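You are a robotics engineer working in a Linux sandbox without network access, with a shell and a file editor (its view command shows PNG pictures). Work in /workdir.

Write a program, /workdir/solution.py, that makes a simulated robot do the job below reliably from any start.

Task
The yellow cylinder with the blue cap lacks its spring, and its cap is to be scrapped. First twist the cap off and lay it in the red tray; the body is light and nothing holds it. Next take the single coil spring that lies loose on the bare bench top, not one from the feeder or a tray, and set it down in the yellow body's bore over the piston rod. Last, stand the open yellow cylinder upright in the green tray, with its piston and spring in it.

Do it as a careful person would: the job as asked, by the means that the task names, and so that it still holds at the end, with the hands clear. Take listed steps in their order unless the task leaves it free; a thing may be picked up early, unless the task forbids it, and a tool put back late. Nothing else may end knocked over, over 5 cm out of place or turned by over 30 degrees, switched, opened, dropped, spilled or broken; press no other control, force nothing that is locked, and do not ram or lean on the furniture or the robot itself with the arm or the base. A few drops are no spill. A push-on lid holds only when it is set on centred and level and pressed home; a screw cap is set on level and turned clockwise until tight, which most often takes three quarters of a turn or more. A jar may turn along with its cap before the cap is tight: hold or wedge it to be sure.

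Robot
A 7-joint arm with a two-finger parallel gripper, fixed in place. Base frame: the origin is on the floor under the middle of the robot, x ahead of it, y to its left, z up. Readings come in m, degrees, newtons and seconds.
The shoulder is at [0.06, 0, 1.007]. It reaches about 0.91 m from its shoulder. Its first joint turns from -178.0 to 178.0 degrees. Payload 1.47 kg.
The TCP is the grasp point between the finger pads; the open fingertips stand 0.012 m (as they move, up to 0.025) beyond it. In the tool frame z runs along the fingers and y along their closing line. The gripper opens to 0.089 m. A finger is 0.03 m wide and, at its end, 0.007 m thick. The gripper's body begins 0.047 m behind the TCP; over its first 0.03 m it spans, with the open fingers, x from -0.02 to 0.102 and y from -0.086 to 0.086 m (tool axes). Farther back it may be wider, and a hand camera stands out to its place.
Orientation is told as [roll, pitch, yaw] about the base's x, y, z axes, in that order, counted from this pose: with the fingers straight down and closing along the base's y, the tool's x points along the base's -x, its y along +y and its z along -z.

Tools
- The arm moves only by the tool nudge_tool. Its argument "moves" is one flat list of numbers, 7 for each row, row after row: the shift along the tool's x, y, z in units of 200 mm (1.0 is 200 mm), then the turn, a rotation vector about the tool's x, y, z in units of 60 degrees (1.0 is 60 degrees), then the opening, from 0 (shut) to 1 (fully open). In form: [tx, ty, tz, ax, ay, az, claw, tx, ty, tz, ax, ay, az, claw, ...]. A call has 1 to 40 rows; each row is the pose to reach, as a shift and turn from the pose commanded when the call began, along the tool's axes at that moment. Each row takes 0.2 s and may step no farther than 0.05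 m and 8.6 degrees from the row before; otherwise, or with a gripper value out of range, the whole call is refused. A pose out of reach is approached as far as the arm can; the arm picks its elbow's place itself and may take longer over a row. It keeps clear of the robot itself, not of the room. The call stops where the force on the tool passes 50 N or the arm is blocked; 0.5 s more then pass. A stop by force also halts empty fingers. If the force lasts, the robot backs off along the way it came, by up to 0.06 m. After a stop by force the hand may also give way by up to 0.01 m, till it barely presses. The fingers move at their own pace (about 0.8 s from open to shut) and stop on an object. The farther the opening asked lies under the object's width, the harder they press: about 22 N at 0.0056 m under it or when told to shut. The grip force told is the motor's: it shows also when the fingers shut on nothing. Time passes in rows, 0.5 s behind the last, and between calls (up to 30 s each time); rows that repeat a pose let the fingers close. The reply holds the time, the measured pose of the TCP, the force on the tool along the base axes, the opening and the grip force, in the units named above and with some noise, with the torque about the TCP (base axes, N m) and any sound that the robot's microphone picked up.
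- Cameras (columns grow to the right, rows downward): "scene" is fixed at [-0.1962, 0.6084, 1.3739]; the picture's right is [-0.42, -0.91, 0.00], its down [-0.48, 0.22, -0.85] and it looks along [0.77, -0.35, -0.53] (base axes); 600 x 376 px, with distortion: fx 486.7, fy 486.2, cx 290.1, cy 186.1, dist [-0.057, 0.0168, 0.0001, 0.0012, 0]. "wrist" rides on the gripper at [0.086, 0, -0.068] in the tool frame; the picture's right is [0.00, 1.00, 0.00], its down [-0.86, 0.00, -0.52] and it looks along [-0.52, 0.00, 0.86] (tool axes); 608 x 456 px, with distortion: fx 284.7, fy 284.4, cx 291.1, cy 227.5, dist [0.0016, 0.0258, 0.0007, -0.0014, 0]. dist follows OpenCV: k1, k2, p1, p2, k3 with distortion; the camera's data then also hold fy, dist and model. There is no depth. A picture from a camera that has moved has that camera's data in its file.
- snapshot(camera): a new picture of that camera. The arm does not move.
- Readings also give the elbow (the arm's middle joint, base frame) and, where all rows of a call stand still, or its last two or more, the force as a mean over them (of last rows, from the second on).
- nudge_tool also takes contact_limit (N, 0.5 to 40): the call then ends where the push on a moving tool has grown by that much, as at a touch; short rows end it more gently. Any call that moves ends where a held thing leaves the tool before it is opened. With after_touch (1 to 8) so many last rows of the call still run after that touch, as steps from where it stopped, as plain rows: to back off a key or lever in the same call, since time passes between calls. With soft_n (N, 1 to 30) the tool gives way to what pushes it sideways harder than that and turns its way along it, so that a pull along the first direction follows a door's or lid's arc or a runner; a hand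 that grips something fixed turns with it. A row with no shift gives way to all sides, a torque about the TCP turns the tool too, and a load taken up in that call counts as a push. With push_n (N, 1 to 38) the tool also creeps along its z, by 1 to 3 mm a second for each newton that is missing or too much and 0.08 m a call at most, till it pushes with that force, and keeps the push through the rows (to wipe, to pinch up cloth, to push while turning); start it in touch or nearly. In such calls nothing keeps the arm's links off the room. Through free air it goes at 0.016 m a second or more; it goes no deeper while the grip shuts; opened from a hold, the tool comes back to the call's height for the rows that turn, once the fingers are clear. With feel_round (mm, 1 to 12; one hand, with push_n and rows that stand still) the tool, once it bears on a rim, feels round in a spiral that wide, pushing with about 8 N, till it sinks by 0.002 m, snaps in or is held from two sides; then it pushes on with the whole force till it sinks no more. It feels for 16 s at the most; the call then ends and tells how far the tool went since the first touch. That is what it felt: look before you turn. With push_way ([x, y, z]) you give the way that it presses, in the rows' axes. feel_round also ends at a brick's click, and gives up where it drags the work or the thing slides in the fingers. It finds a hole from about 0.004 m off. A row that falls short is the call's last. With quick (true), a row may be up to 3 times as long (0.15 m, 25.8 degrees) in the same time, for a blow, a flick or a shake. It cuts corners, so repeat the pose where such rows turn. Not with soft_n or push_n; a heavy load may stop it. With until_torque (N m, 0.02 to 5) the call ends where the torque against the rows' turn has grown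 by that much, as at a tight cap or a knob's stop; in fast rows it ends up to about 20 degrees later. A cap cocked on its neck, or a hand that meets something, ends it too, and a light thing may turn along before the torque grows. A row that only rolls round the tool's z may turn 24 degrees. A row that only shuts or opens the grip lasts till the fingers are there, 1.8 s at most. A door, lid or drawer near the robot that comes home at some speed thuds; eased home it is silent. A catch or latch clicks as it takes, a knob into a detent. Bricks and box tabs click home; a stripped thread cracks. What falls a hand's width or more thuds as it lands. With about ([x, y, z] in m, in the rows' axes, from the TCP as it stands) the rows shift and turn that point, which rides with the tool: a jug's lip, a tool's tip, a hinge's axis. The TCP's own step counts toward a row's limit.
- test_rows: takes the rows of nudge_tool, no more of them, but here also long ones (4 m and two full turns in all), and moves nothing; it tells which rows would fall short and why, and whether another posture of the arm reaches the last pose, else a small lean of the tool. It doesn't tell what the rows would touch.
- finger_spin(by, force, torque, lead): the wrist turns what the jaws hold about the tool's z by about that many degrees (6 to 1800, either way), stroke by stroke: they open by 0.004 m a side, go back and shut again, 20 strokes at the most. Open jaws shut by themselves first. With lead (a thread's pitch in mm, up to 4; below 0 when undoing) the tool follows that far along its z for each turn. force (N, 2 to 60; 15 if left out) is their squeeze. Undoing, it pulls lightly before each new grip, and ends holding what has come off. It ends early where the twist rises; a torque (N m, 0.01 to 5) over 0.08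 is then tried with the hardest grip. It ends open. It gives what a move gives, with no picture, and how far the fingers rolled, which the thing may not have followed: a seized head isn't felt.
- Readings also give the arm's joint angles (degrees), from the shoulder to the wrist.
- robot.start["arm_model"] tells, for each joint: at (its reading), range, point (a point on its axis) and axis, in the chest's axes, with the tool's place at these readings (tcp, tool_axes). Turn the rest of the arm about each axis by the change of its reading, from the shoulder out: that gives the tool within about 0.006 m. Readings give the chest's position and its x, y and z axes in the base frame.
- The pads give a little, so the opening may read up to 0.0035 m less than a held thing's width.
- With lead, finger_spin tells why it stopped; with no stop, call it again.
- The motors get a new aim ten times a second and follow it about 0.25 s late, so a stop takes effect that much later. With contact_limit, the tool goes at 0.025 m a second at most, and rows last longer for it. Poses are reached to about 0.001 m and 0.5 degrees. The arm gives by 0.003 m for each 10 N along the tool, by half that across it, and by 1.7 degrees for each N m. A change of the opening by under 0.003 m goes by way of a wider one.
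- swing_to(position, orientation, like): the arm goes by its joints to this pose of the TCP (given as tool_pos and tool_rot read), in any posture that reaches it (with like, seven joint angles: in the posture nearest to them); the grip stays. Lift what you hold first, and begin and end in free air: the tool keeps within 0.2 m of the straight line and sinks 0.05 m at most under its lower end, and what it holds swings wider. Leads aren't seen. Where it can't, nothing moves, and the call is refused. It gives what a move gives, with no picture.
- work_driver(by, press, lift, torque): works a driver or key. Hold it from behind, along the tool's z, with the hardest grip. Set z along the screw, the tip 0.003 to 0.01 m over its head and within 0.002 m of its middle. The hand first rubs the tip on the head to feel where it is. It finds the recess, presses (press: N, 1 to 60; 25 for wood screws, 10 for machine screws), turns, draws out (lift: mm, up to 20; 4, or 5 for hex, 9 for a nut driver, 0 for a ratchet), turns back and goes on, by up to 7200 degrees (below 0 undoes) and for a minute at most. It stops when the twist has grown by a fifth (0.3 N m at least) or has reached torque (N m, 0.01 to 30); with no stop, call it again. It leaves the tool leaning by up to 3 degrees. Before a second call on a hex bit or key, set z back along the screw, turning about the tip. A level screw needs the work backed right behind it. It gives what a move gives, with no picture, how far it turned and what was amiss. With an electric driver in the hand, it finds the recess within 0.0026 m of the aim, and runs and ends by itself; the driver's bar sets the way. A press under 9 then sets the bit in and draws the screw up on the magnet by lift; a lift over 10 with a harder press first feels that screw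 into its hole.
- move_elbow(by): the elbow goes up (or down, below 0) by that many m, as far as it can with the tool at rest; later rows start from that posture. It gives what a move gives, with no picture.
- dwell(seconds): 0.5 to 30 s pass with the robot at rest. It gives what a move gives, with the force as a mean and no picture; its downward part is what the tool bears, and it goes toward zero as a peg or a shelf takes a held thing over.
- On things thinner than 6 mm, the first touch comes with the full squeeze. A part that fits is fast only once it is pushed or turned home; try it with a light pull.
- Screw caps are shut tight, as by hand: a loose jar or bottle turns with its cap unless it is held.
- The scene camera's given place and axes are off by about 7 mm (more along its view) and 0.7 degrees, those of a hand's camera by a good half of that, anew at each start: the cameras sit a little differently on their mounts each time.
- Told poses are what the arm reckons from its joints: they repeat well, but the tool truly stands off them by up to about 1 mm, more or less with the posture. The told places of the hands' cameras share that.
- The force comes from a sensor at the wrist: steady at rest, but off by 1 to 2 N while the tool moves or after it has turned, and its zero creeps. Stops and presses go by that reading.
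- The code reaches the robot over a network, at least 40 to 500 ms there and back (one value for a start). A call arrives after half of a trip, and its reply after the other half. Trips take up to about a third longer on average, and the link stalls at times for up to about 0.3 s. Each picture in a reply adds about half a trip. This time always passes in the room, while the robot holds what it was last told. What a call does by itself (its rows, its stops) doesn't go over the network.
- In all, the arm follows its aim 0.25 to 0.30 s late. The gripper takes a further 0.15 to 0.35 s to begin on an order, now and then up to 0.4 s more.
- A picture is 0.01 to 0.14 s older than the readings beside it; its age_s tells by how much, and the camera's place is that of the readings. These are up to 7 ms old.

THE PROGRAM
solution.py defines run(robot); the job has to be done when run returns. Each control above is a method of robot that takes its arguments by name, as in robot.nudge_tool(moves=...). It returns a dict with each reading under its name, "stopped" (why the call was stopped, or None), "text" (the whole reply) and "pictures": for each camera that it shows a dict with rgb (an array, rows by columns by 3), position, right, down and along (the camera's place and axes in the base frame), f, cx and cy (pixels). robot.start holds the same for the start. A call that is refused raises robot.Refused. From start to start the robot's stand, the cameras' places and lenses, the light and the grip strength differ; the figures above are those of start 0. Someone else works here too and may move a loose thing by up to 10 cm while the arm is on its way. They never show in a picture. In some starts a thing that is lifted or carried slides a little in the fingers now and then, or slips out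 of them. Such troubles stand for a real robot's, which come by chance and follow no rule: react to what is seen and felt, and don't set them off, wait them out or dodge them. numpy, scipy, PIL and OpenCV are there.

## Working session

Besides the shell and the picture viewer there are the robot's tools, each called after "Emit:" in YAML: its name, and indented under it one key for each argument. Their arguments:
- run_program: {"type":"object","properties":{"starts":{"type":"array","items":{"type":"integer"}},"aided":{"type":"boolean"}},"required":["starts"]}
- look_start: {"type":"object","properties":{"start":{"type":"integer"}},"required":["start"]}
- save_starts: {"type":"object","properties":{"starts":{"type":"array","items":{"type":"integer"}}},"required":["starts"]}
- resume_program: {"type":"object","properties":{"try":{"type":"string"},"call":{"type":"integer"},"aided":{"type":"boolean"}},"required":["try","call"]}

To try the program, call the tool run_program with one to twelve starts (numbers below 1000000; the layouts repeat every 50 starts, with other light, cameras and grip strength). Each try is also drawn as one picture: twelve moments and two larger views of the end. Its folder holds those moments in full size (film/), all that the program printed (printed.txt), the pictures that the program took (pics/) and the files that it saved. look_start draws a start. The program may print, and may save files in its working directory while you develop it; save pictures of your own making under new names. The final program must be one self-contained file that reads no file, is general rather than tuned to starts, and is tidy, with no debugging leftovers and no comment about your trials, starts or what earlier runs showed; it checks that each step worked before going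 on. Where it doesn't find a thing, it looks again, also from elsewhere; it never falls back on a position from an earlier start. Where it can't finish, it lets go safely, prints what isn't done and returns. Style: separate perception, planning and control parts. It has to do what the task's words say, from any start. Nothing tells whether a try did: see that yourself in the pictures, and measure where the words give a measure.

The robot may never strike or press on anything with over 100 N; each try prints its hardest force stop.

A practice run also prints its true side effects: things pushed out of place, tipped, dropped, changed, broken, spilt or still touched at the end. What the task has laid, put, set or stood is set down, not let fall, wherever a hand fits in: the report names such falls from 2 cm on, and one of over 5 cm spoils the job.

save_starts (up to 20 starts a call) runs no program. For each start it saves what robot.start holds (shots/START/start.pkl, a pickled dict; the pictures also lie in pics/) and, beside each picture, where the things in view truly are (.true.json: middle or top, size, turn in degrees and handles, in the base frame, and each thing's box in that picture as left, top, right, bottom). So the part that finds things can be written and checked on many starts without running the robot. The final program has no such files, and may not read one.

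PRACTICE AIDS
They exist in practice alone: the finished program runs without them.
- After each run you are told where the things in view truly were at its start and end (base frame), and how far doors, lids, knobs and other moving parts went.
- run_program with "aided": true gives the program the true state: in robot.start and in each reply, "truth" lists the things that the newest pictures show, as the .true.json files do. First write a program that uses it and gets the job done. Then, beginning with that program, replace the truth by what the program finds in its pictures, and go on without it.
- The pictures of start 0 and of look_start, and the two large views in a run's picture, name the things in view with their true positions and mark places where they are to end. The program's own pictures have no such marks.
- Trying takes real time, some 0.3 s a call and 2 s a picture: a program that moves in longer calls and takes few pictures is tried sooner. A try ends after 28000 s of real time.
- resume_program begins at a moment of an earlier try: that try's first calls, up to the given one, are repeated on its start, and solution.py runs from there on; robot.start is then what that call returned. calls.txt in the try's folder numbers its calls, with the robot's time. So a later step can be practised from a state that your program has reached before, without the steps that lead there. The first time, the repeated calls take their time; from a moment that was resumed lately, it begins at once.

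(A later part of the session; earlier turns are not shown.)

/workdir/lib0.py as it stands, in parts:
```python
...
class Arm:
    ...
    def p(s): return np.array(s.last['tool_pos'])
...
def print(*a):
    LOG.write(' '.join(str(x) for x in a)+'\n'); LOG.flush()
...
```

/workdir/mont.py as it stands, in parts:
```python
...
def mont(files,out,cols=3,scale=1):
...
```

View /workdir/v/a.png

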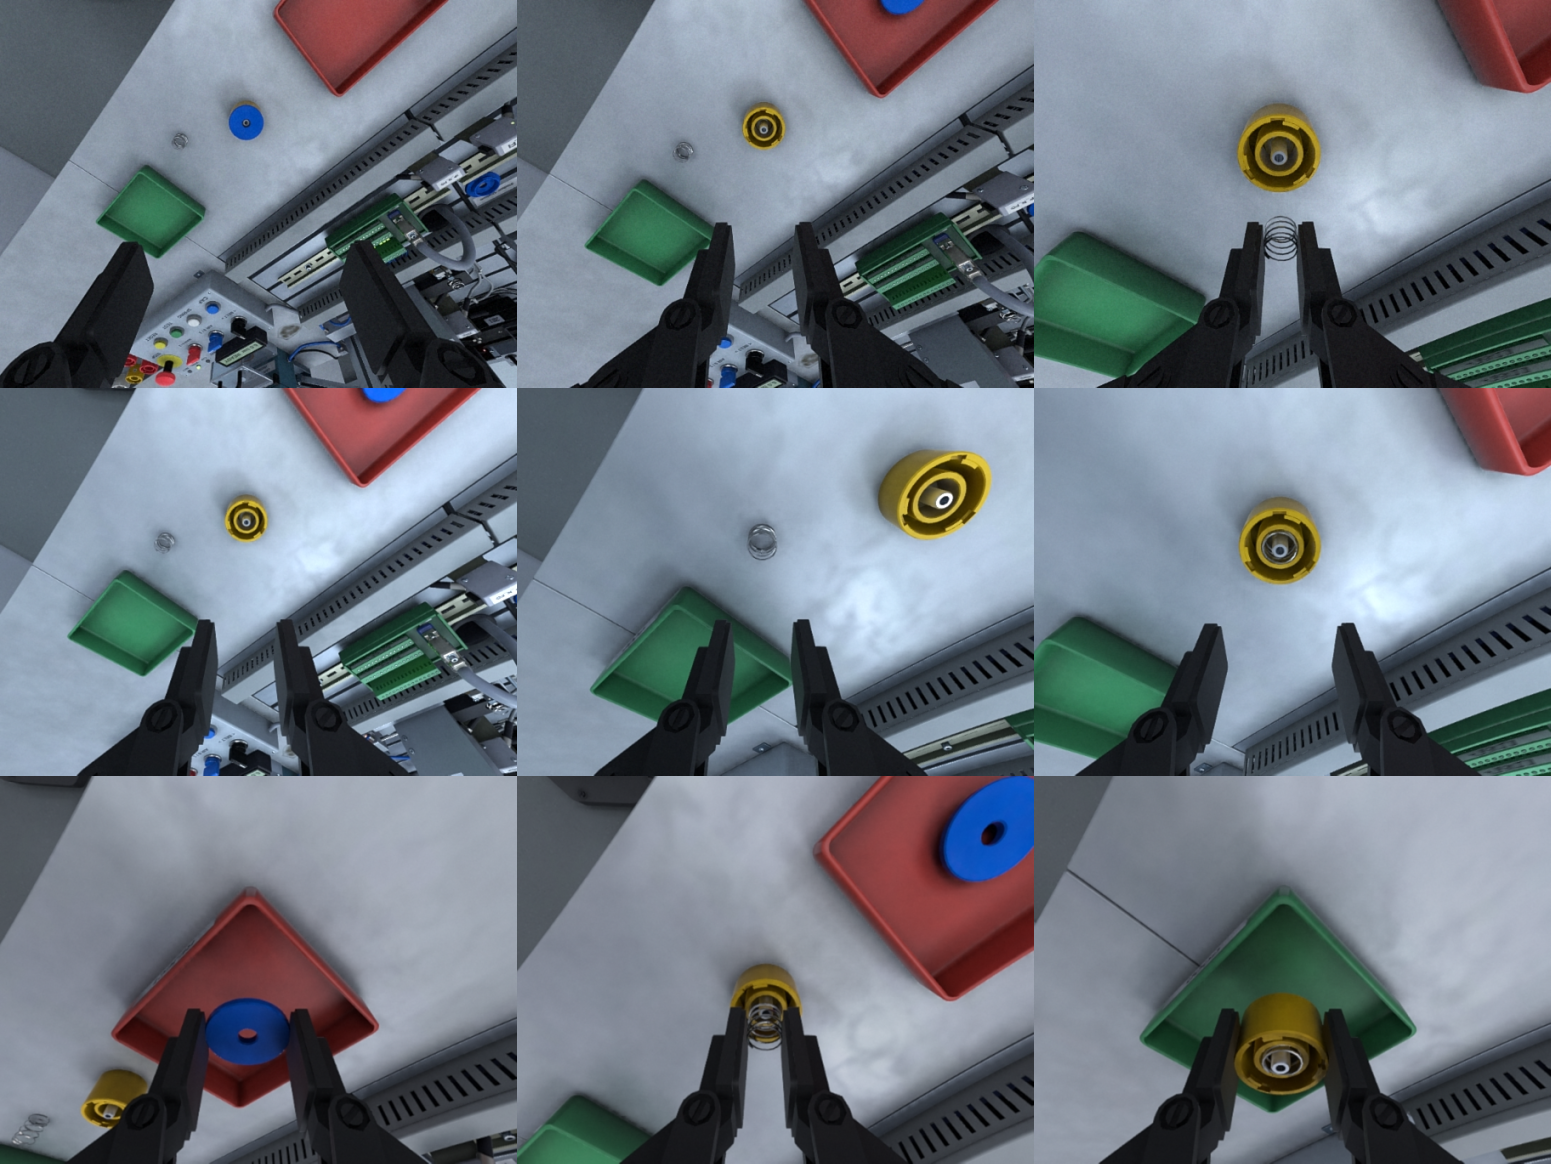

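```bash
cd /workdir && cat lib0.py && cat exp6.py && cat mont.py lg.sh && ls runs
```

```text
import numpy as np, time, pickle
from scipy.spatial.transform import Rotation as Rot
KN=['stopped', 'text', 't', 'tool_pos', 'tool_rot', 'force', 'torque', 'width', 'grip_force', 'joint angles', 'elbow', "joints allow a turn about the tool's z of", 'chest position', 'chest axes', 'truth', 'pictures']
R0=np.diag([-1.,1,-1])
def rot(rpy): return Rot.from_euler('xyz',rpy,degrees=True).as_matrix()@R0
class Arm:
    def __init__(s,robot):
        s.r=robot; s.last=robot.start; s.claw=min(1,robot.start['width']/0.089); s.n=0
        s.sync()
    def sync(s):
        s.cp=s.p.copy(); s.cR=s.R.copy()
    @property
    def p(s): return np.array(s.last['tool_pos'])
    @property
    def R(s): return rot(s.last['tool_rot'])
    def log(s,tag=''):
        l=s.last; s.n+=1
        print(s.n,tag,'t',l['t'],'p',l['tool_pos'],'r',l['tool_rot'],'F',l['force'],'T',l['torque'],'w',l['width'],'g',l['grip_force'],'J7',l['joint angles'][6],'STOP' if l['stopped'] else '',(l['stopped'] or '')[:60], l.get('sound',''),[k for k in l if k not in KN])
    def go(s,p=None,R=None,claw=None,step=0.04,ang=8.0,hold=0,tag='',**kw):
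        p=s.cp if p is None else np.array(p,float); R=s.cR if R is None else R
        if claw is not None: s.claw=claw
        d=s.cR.T@(p-s.cp); w=Rot.from_matrix(s.cR.T@R).as_rotvec(degrees=True)
        n=max(1,int(np.ceil(max(np.linalg.norm(d)/step,np.linalg.norm(w)/ang))))
        rows=[]
        for i in list(range(1,n+1))+[n]*hold:
            rows+=list(d*i/n/0.2)+list(w*i/n/60)+[s.claw]
        s.last=s.r.nudge_tool(moves=[float(x) for x in rows],**kw)
        if s.last['stopped'] or 'push_n' in kw or 'soft_n' in kw: s.sync()
        else: s.cp=p.copy(); s.cR=R.copy()
        s.log(tag)
        return s.last
    def call(s,name,**kw):
        s.last=getattr(s.r,name)(**kw); s.log(name); return s.last
def truth(l,name):
    t=l['truth']
    if isinstance(t,dict): t=t.get('things',t)
    return [x for x in t if x['name']==name]
def snap(a,camera='wrist'):
    r=a.r.snapshot(camera=camera); a.n+=1; print(a.n,'snap',camera); return r
def tr(a):
    o=[]
    for n in ('finished narrow-bore cylinder','cylinder cap','narrow piston','coil spring'):
        for t in truth(a.last,n)[:1]: o.append(f"{n.split()[-1]} {t['centre']} y{t['yaw']} t{t.get('tilt')}")
    print('      ',' | '.join(o))
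LOG=open('log.txt','w')
def print(*a):
    LOG.write(' '.join(str(x) for x in a)+'\n'); LOG.flush()
def fine(a,p,R,tol=0.0002,n=6,**kw):
    for k in range(n):
        e=np.array(p)-a.p; w=R@a.R.T
        if k and np.linalg.norm(e)<tol: break
        a.go(a.cp+e,w@a.cR,tag=f'fine e={np.round(e*1000,1)}',**kw)
import json
def T(a,n): return np.array(truth(a.last,n)[0]['centre'])
def LS(a): return min(truth(a.last,'coil spring'),key=lambda t:np.linalg.norm(t['centre'][:2]))
def loose_spring(a): return np.array(LS(a)['centre'])
B='finished narrow-bore cylinder'; C='cylinder cap'
DATA=[]
def shot(a,tag,cam='wrist'):
    r=a.r.snapshot(camera=cam); a.last['truth']=r['truth']
    DATA.append(dict(tag=tag,pic=r['pictures'][cam],truth=r['truth'],pos=a.p,R=a.R,width=a.last['width']))
def view(a,q,yaw,h,beta,side=0,claw=None):
    R=rot([0,0,yaw]); cam=np.array(q)+[0,0,h]+R[:,0]*h*np.tan(np.radians(beta))+R[:,1]*side
    a.go(cam-R@[0.086,0,-0.068],R,claw=claw)
def run(robot):
    try: job(robot)
    finally: pickle.dump(DATA,open('data.pkl','wb'))
def job(robot):
    a=Arm(robot); R=rot([0,0,0])
    c=T(a,B); top=np.array([c[0],c[1],0.819])
    view(a,top,0,0.28,15); shot(a,'over')
    c=T(a,B); top=np.array([c[0],c[1],0.819])
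    for yaw,h,b,sd in ((20,0.2,15,0),(20,0.125,25,0),(-30,0.13,5,0.03),(-80,0.2,30,-0.05),(-130,0.2,5,0.05),(-130,0.125,25,0)):
        view(a,top,yaw,h,b,sd,claw=0.2); shot(a,'cal')
    c=T(a,B); a.go([c[0],c[1],0.86]); shot(a,'hover'); c=T(a,B); a.go([c[0],c[1],0.855])
    a.go([c[0],c[1],0.835],step=0.002,contact_limit=3); top=a.p[2]
    a.go(push_n=25,hold=4)
    a.go(R=rot([0,0,0]),push_n=25,ang=6)
    a.go(a.p+[0,0,0.035],step=0.005); a.sync(); c=T(a,C)
    fine(a,[c[0],c[1],0.86],R,n=2); a.go(claw=0.55,hold=1); shot(a,'twisted')
    fine(a,[c[0],c[1],top-0.006],R,n=1)
    a.go(claw=0.3,hold=3); print('## depth',top-a.p[2],a.last['width'],a.last['grip_force']); shot(a,'capgrip')
    a.go(a.cp+[0,0,0.012],step=0.003); shot(a,'caplift')
    red=c+[-0.106,0.106,0]
    a.go([red[0],red[1],0.857]); shot(a,'overred')
    print('## cap',a.last['width'],a.last['stopped'],truth(a.last,C),a.p)
    if a.last['width']<0.038: print('## lost cap'); a.go(a.cp+[0,0,0.1]); shot(a,'lostcap'); return
    red=min((np.array(t['centre']) for t in truth(a.last,'parts tray')),key=lambda p:np.linalg.norm(p-red))
    a.go([red[0],red[1],0.857]); a.go([red[0],red[1],0.81],step=0.003,contact_limit=2)
    a.go(claw=0.6,hold=2); a.go([red[0],red[1],0.88]); shot(a,'capdone')
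    view(a,[c[0],c[1],0.79],0,0.25,15,claw=0.33); shot(a,'springfar'); sp=loose_spring(a)
    view(a,sp,0,0.14,20); shot(a,'spring'); sp=loose_spring(a)
    for k in range(3):
        sp=loose_spring(a); a.go([sp[0],sp[1],0.85])
    shot(a,'springhover')
    fine(a,[sp[0],sp[1],0.8265],R,n=1); shot(a,'springbetween')
    a.go(claw=0.1,hold=3); sz=a.p[2]-0.79
    a.go(a.cp+[0,0,0.03],step=0.01); shot(a,'springlift')
    c=T(a,B); a.go([c[0]+0.04,c[1],a.cp[2]]); shot(a,'springnear')
    print('## spring',a.last['width'],a.last['stopped'],LS(a),a.p)
    if a.last['width']<0.015: print('## lost spring'); a.go(a.cp+[0,0,0.1]); shot(a,'lostspring'); return
    s=loose_spring(a)-a.p; s[2]=-sz; s=a.R.T@s
    u=np.array([1.,0,0]); back=0.0018
    for k in range(4):
        c=T(a,B)
        Rt=Rot.from_rotvec(np.cross([0,0,1],u)*10,degrees=True).as_matrix()@R
        q=np.array([c[0],c[1],0.820])-back*u
        a.go(q-Rt@s,Rt); fine(a,q-Rt@s,Rt,n=1)
        if k==0: shot(a,'lean')
        a.go(a.cp+[0,0,-0.012],step=0.001,contact_limit=2); z1=(a.p+a.R@s)[2]
        a.go(a.cp+0.003*u+[0,0,0.0003],step=0.0007)
        a.go(a.cp+0.0015*u+[0,0,-0.004],step=0.0007,contact_limit=3); z2=(a.p+a.R@s)[2]
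        q=a.cp+a.cR@s
        a.go(q-R@s,R,ang=2.5)
        a.go(a.cp+[0,0,-0.010],step=0.001,contact_limit=2)
        print('## z1 %.4f z2 %.4f'%(z1,z2),a.p,a.last['width'],LS(a))
        if a.p[2]<0.843: break
        a.go(a.cp+[0,0,0.008])
    a.go(claw=0.3,hold=3)
    a.go(a.cp+[0,0,0.02],step=0.004); c=T(a,B)
    view(a,c,0,0.125,20,claw=0.6); shot(a,'seated')
    c=T(a,B); a.go([c[0],c[1],0.86]); c=T(a,B); a.go([c[0],c[1],0.86]); shot(a,'bodyhover')
    a.go([c[0],c[1],0.82],step=0.01); a.go(claw=0.3,hold=3); a.go(a.cp+[0,0,0.033],step=0.01); shot(a,'bodylift')
    g=c+[0.141,-0.141,0]; a.go([g[0],g[1],a.cp[2]]); shot(a,'overgreen')
    print('## body',a.last['width'],a.last['stopped'],truth(a.last,B),a.p)
    if a.last['width']<0.038: print('## lost body'); a.go(a.cp+[0,0,0.1]); shot(a,'lostbody'); return
    g=min((np.array(t['centre']) for t in truth(a.last,'parts tray')),key=lambda p:np.linalg.norm(p-g))
    a.go([g[0],g[1],a.cp[2]]); a.go([g[0],g[1],0.815],step=0.003,contact_limit=2); a.go(claw=0.6,hold=2); a.go(a.cp+[0,0,0.05],step=0.01)
    view(a,g,0,0.15,15); shot(a,'done')
import sys,cv2,numpy as np
def mont(files,out,cols=3,scale=1):
    ims=[cv2.imread(f) if isinstance(f,str) else f for f in files]
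    ims=[cv2.resize(i,None,fx=scale,fy=scale,interpolation=cv2.INTER_CUBIC if scale>1 else cv2.INTER_AREA) for i in ims]
    h=max(i.shape[0] for i in ims);w=max(i.shape[1] for i in ims)
    rows=(len(ims)+cols-1)//cols
    M=np.zeros((rows*h,cols*w,3),np.uint8)
    for k,i in enumerate(ims):
        M[k//cols*h:k//cols*h+i.shape[0],k%cols*w:k%cols*w+i.shape[1]]=i
    cv2.imwrite(out,M)
if __name__=='__main__':
    mont(sys.argv[4:],sys.argv[1],int(sys.argv[2]),float(sys.argv[3]))
d=${1:-$(ls -d runs/* | tail -1)}
sed -E 's/ T \[[^]]*\]//; s/J7.*STOP/STOP/; s/ J7.*//; s/\| piston[^|]*//; s/\| cap[^|]*//' $d/log.txt | cut -c1-150
004_start0
005_start0
006_start0
007_start0
008_start0
009_start0
010_start0
011_start0
012_start0
013_start0
014_start0
015_start0
016_start3
017_start1
017_start2
017_start4
017_start5
017_start6
017_start7
017_start8
017_start9
```

View /workdir/start0/pics/000_wrist.png

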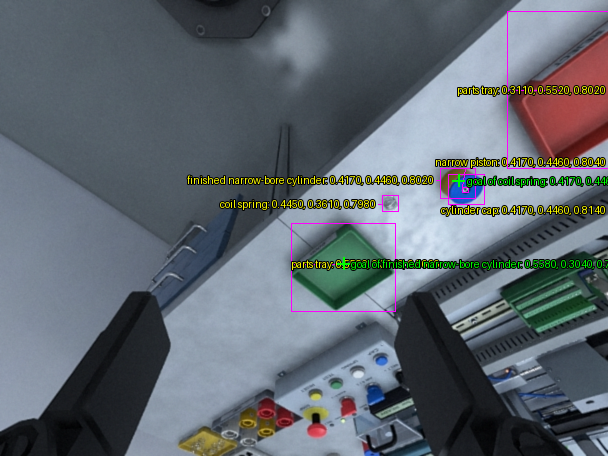

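View /workdir/start0/pics/000_scene.png

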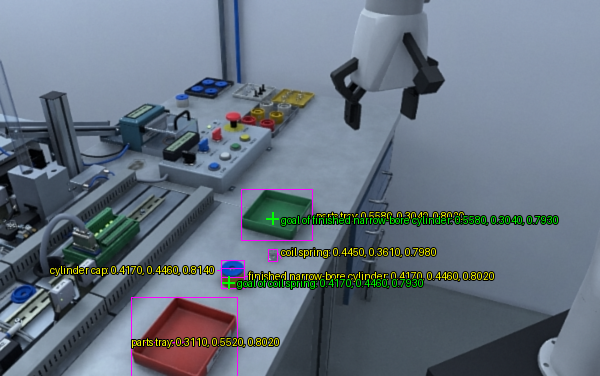

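```bash
cd /workdir && python3 - <<'E'
import pickle,cv2,numpy as np
from mont import mont
ims=[]
for n in range(0,50,2):
    s=pickle.load(open(f'shots/{n}/start.pkl','rb'))
    im=s['pictures']['wrist']['rgb'][:,:,::-1].copy()
    cv2.putText(im,str(n),(10,40),0,1.3,(0,255,255),2); ims.append(im)
mont(ims,'v/w_all.png',5,0.5)
D=pickle.load(open('runs/017_start1/data.pkl','rb'))
ims=[]
for d in D:
    im=d['pic']['rgb'][:,:,::-1].copy(); cv2.putText(im,d['tag'],(10,40),0,1.3,(0,255,255),2); ims.append(im)
mont(ims,'v/d1.png',5,0.5)
print(len(D), D[0]['pic'].keys())
E
```

```text
25 dict_keys(['position', 'right', 'down', 'along', 'f', 'cx', 'cy', 'fy', 'dist', 'model', 'age_s', 'rgb'])
```

View /workdir/v/w_all.png

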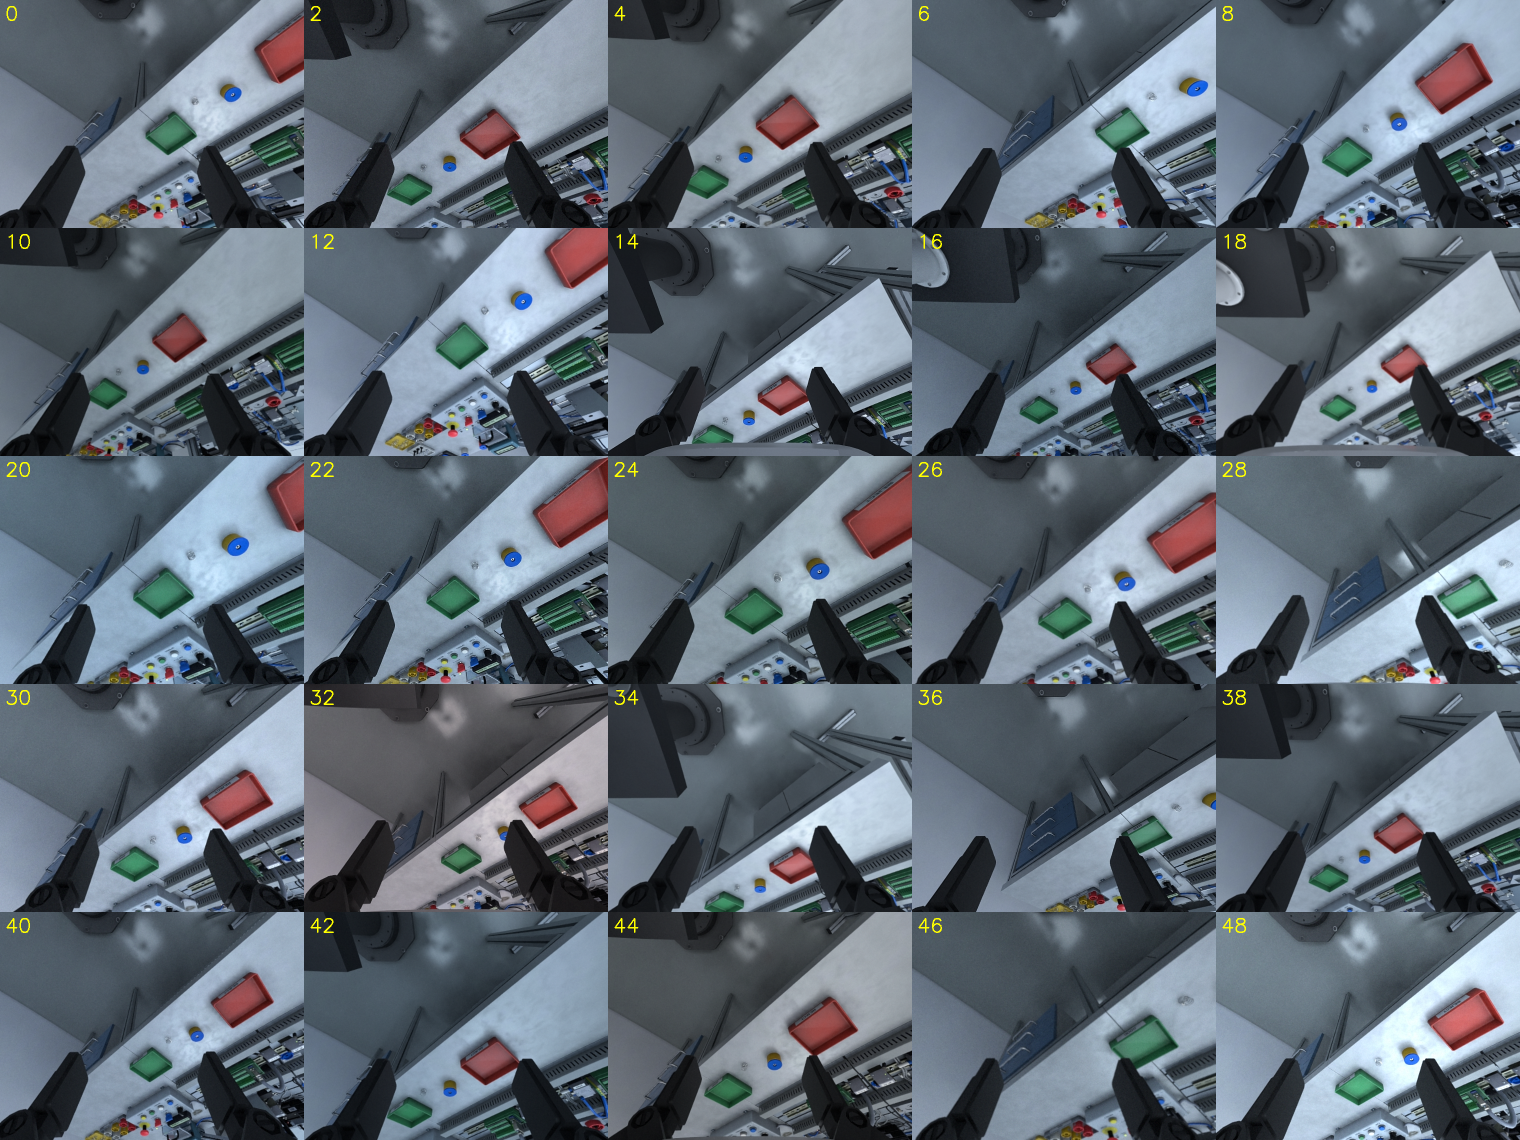

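View /workdir/v/d1.png

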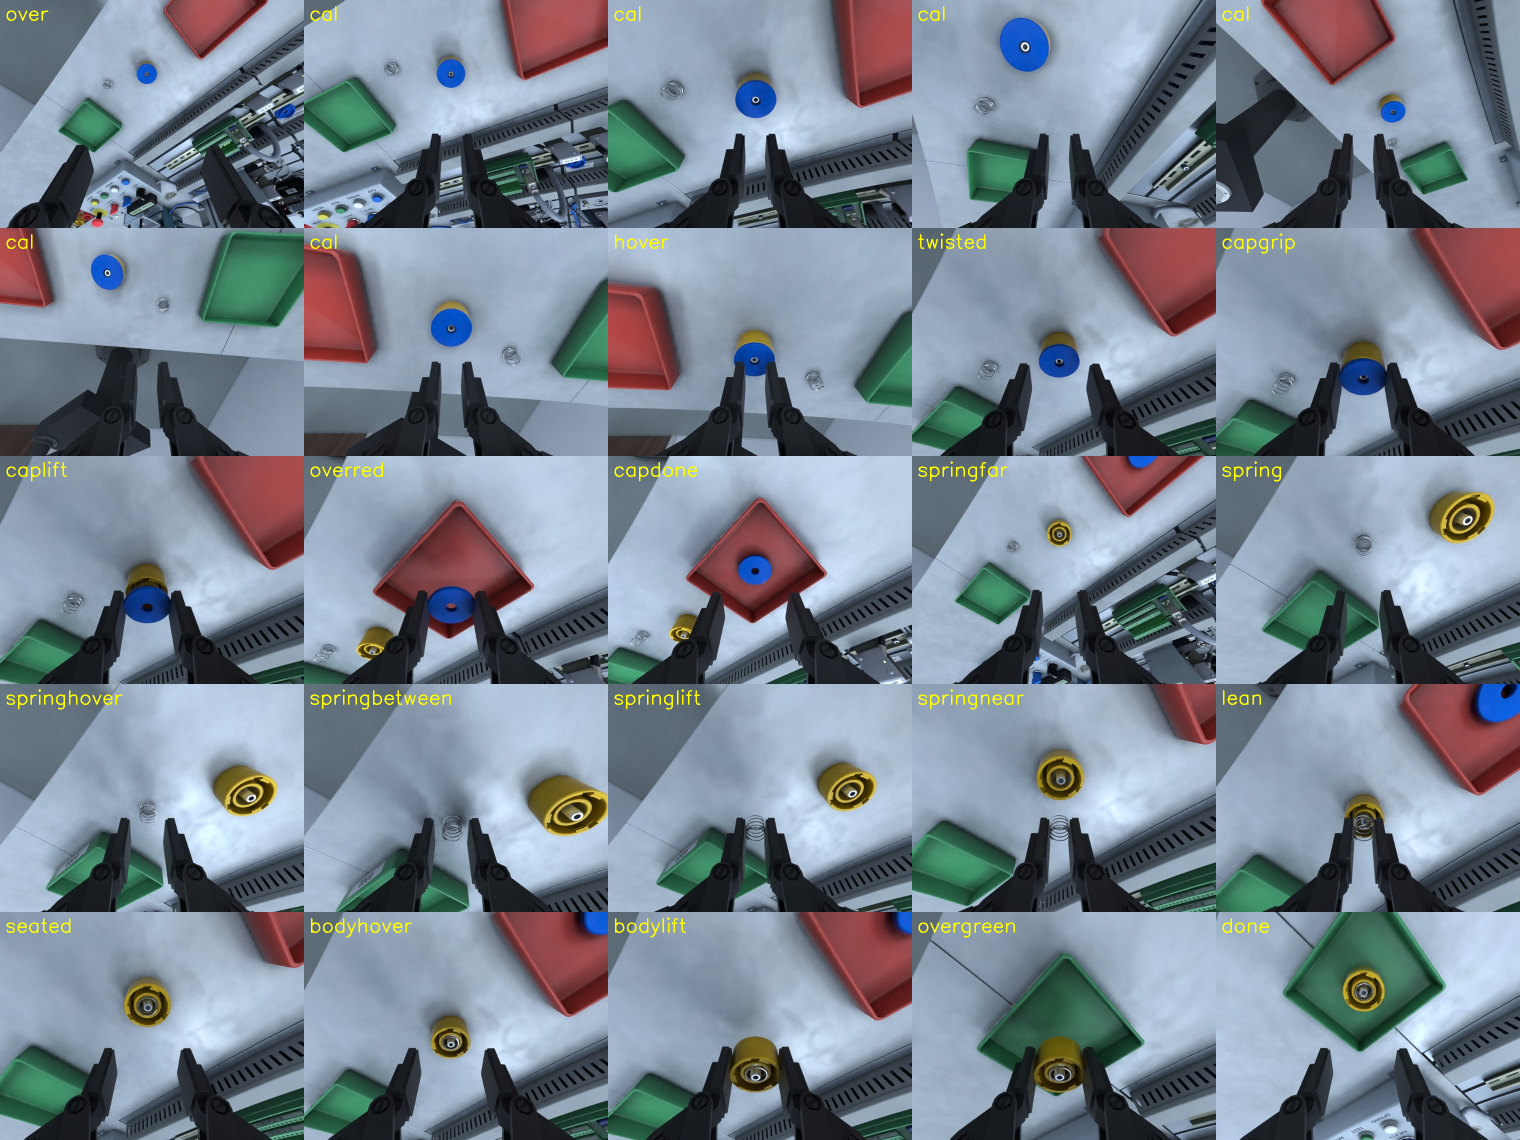

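```bash
cd /workdir && python3 - <<'E'
import pickle,cv2,numpy as np,glob
from mont import mont
def proj(p,X):
    R=np.array([p['right'],p['down'],p['along']]); c=R@(np.array(X)-p['position']); return int(p['cx']+p['f']*c[0]/c[2]),int(p['cy']+p['fy']*c[1]/c[2])
ims=[]
for n in (1,2,4,5,6,7,8,9):
    D=pickle.load(open(f'runs/017_start{n}/data.pkl','rb'))
    for tag,name in (('cal','cylinder cap'),('springfar','coil spring'),('spring','coil spring'),('springbetween','coil spring'),('springnear','coil spring'),('springnear','finished narrow-bore cylinder'),('seated','finished narrow-bore cylinder'),('done','finished narrow-bore cylinder')):
        d=[x for x in D if x['tag']==tag]; d=d[1] if tag=='cal' else d[0]
        t=[x for x in d['truth'] if x['name']==name]
        if not t: ims.append(np.zeros((120,120,3),np.uint8)); continue
        t=min(t,key=lambda t:np.linalg.norm(t['centre'][:2]))
        u,v=proj(d['pic'],t['centre'])
        im=cv2.copyMakeBorder(d['pic']['rgb'][:,:,::-1],100,100,100,100,0)
        ims.append(im[v+40:v+160,u+40:u+160])
mont(ims,'v/c.png',8,1.6)
print(D[0]['truth'][:3]); print({k:v for k,v in D[0]['pic'].items() if k!='rgb'})
E
```

```text
[{'name': 'finished narrow-bore cylinder', 'centre': [0.523, 0.481, 0.802], 'size': [0.04, 0.04, 0.025], 'yaw': -45.0, 'tilt': 0, 'foot_top_z': [0.79, 0.815]}, {'name': 'coil spring', 'centre': [0.551, 0.396, 0.798], 'size': [0.017, 0.017, 0.017], 'yaw': -45.0, 'tilt': 0, 'foot_top_z': [0.79, 0.807]}, {'name': 'yellow finished cylinder bore', 'top': [0.523, 0.481, 0.793], 'size': [0.018, 0.018], 'yaw': -75.0}]
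{'position': array([0.436 , 0.4775, 1.0993]), 'right': array([-2.e-03,  1.e+00,  7.e-04]), 'down': array([0.855 , 0.0013, 0.5186]), 'along': array([ 0.5186,  0.0016, -0.855 ]), 'f': 284.7, 'cx': 291.1, 'cy': 227.5, 'fy': 284.4, 'dist': array([ 0.0016,  0.0258,  0.0007, -0.0014,  0.    ]), 'model': 'radial', 'age_s': 0.032}
```

View /workdir/v/c.png

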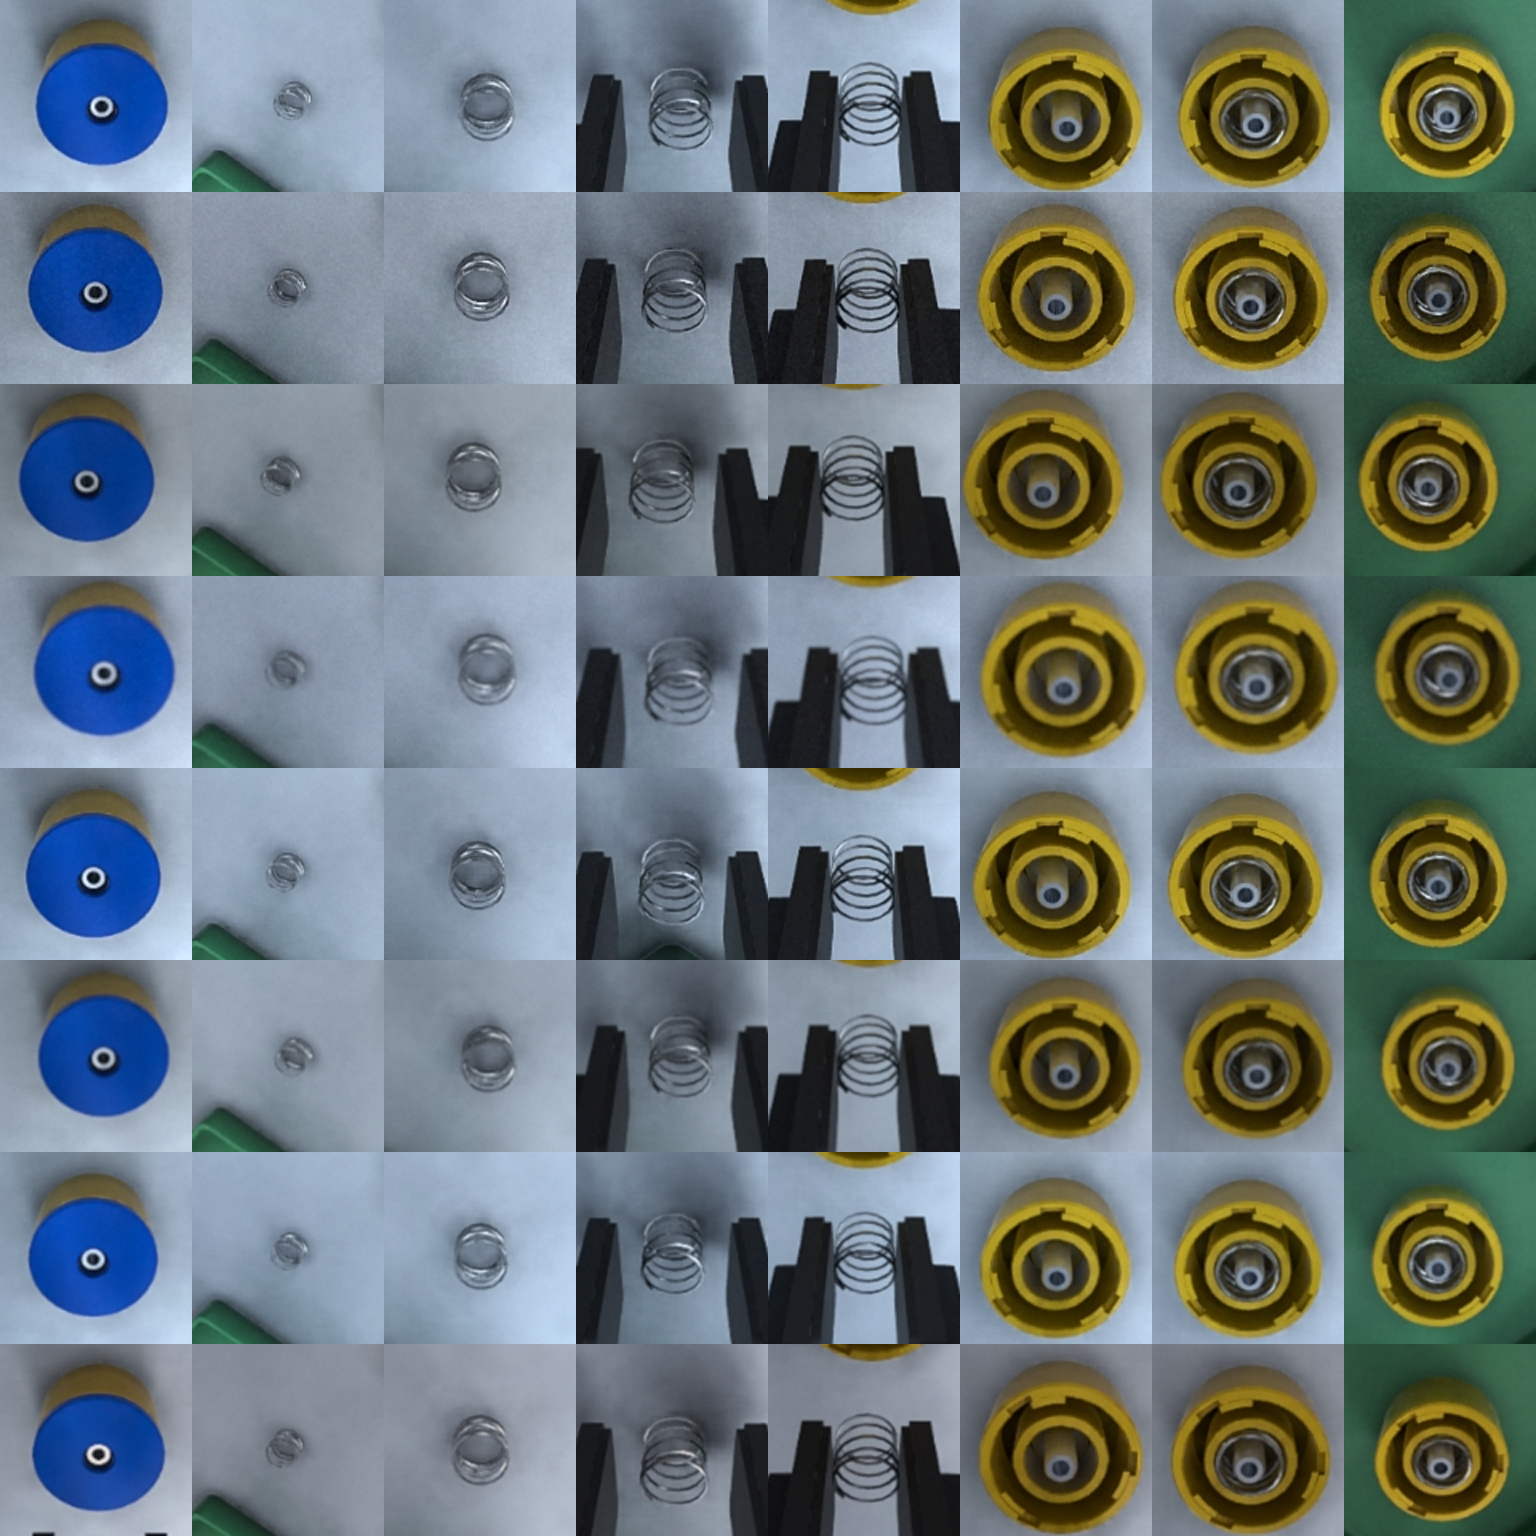

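```bash
cd /workdir && python3 - <<'E'
import pickle,cv2,numpy as np,glob
from mont import mont
def proj(p,X):
    R=np.array([p['right'],p['down'],p['along']]); c=R@(np.array(X)-p['position']); return int(p['cx']+p['f']*c[0]/c[2]),int(p['cy']+p['fy']*c[1]/c[2])
ims=[]
for n in (2,6):
    D=pickle.load(open(f'runs/017_start{n}/data.pkl','rb'))
    for tag,name in (('springnear','coil spring'),('springbetween','coil spring'),('capgrip','cylinder cap')):
        d=[x for x in D if x['tag']==tag][0]
        t=[x for x in d['truth'] if x['name']==name]
        t=min(t,key=lambda t:np.linalg.norm(t['centre'][:2]))
        u,v=proj(d['pic'],t['centre'])
        im=cv2.copyMakeBorder(d['pic']['rgb'][:,:,::-1],100,100,100,100,0)
        h=40 if 'spring' in tag else 70
        ims.append(cv2.resize(im[v+100-h:v+100+h,u+100-h:u+100+h],(480,480),interpolation=cv2.INTER_CUBIC))
mont(ims,'v/c.png',3,1)
E
```

```text
(no output)
```

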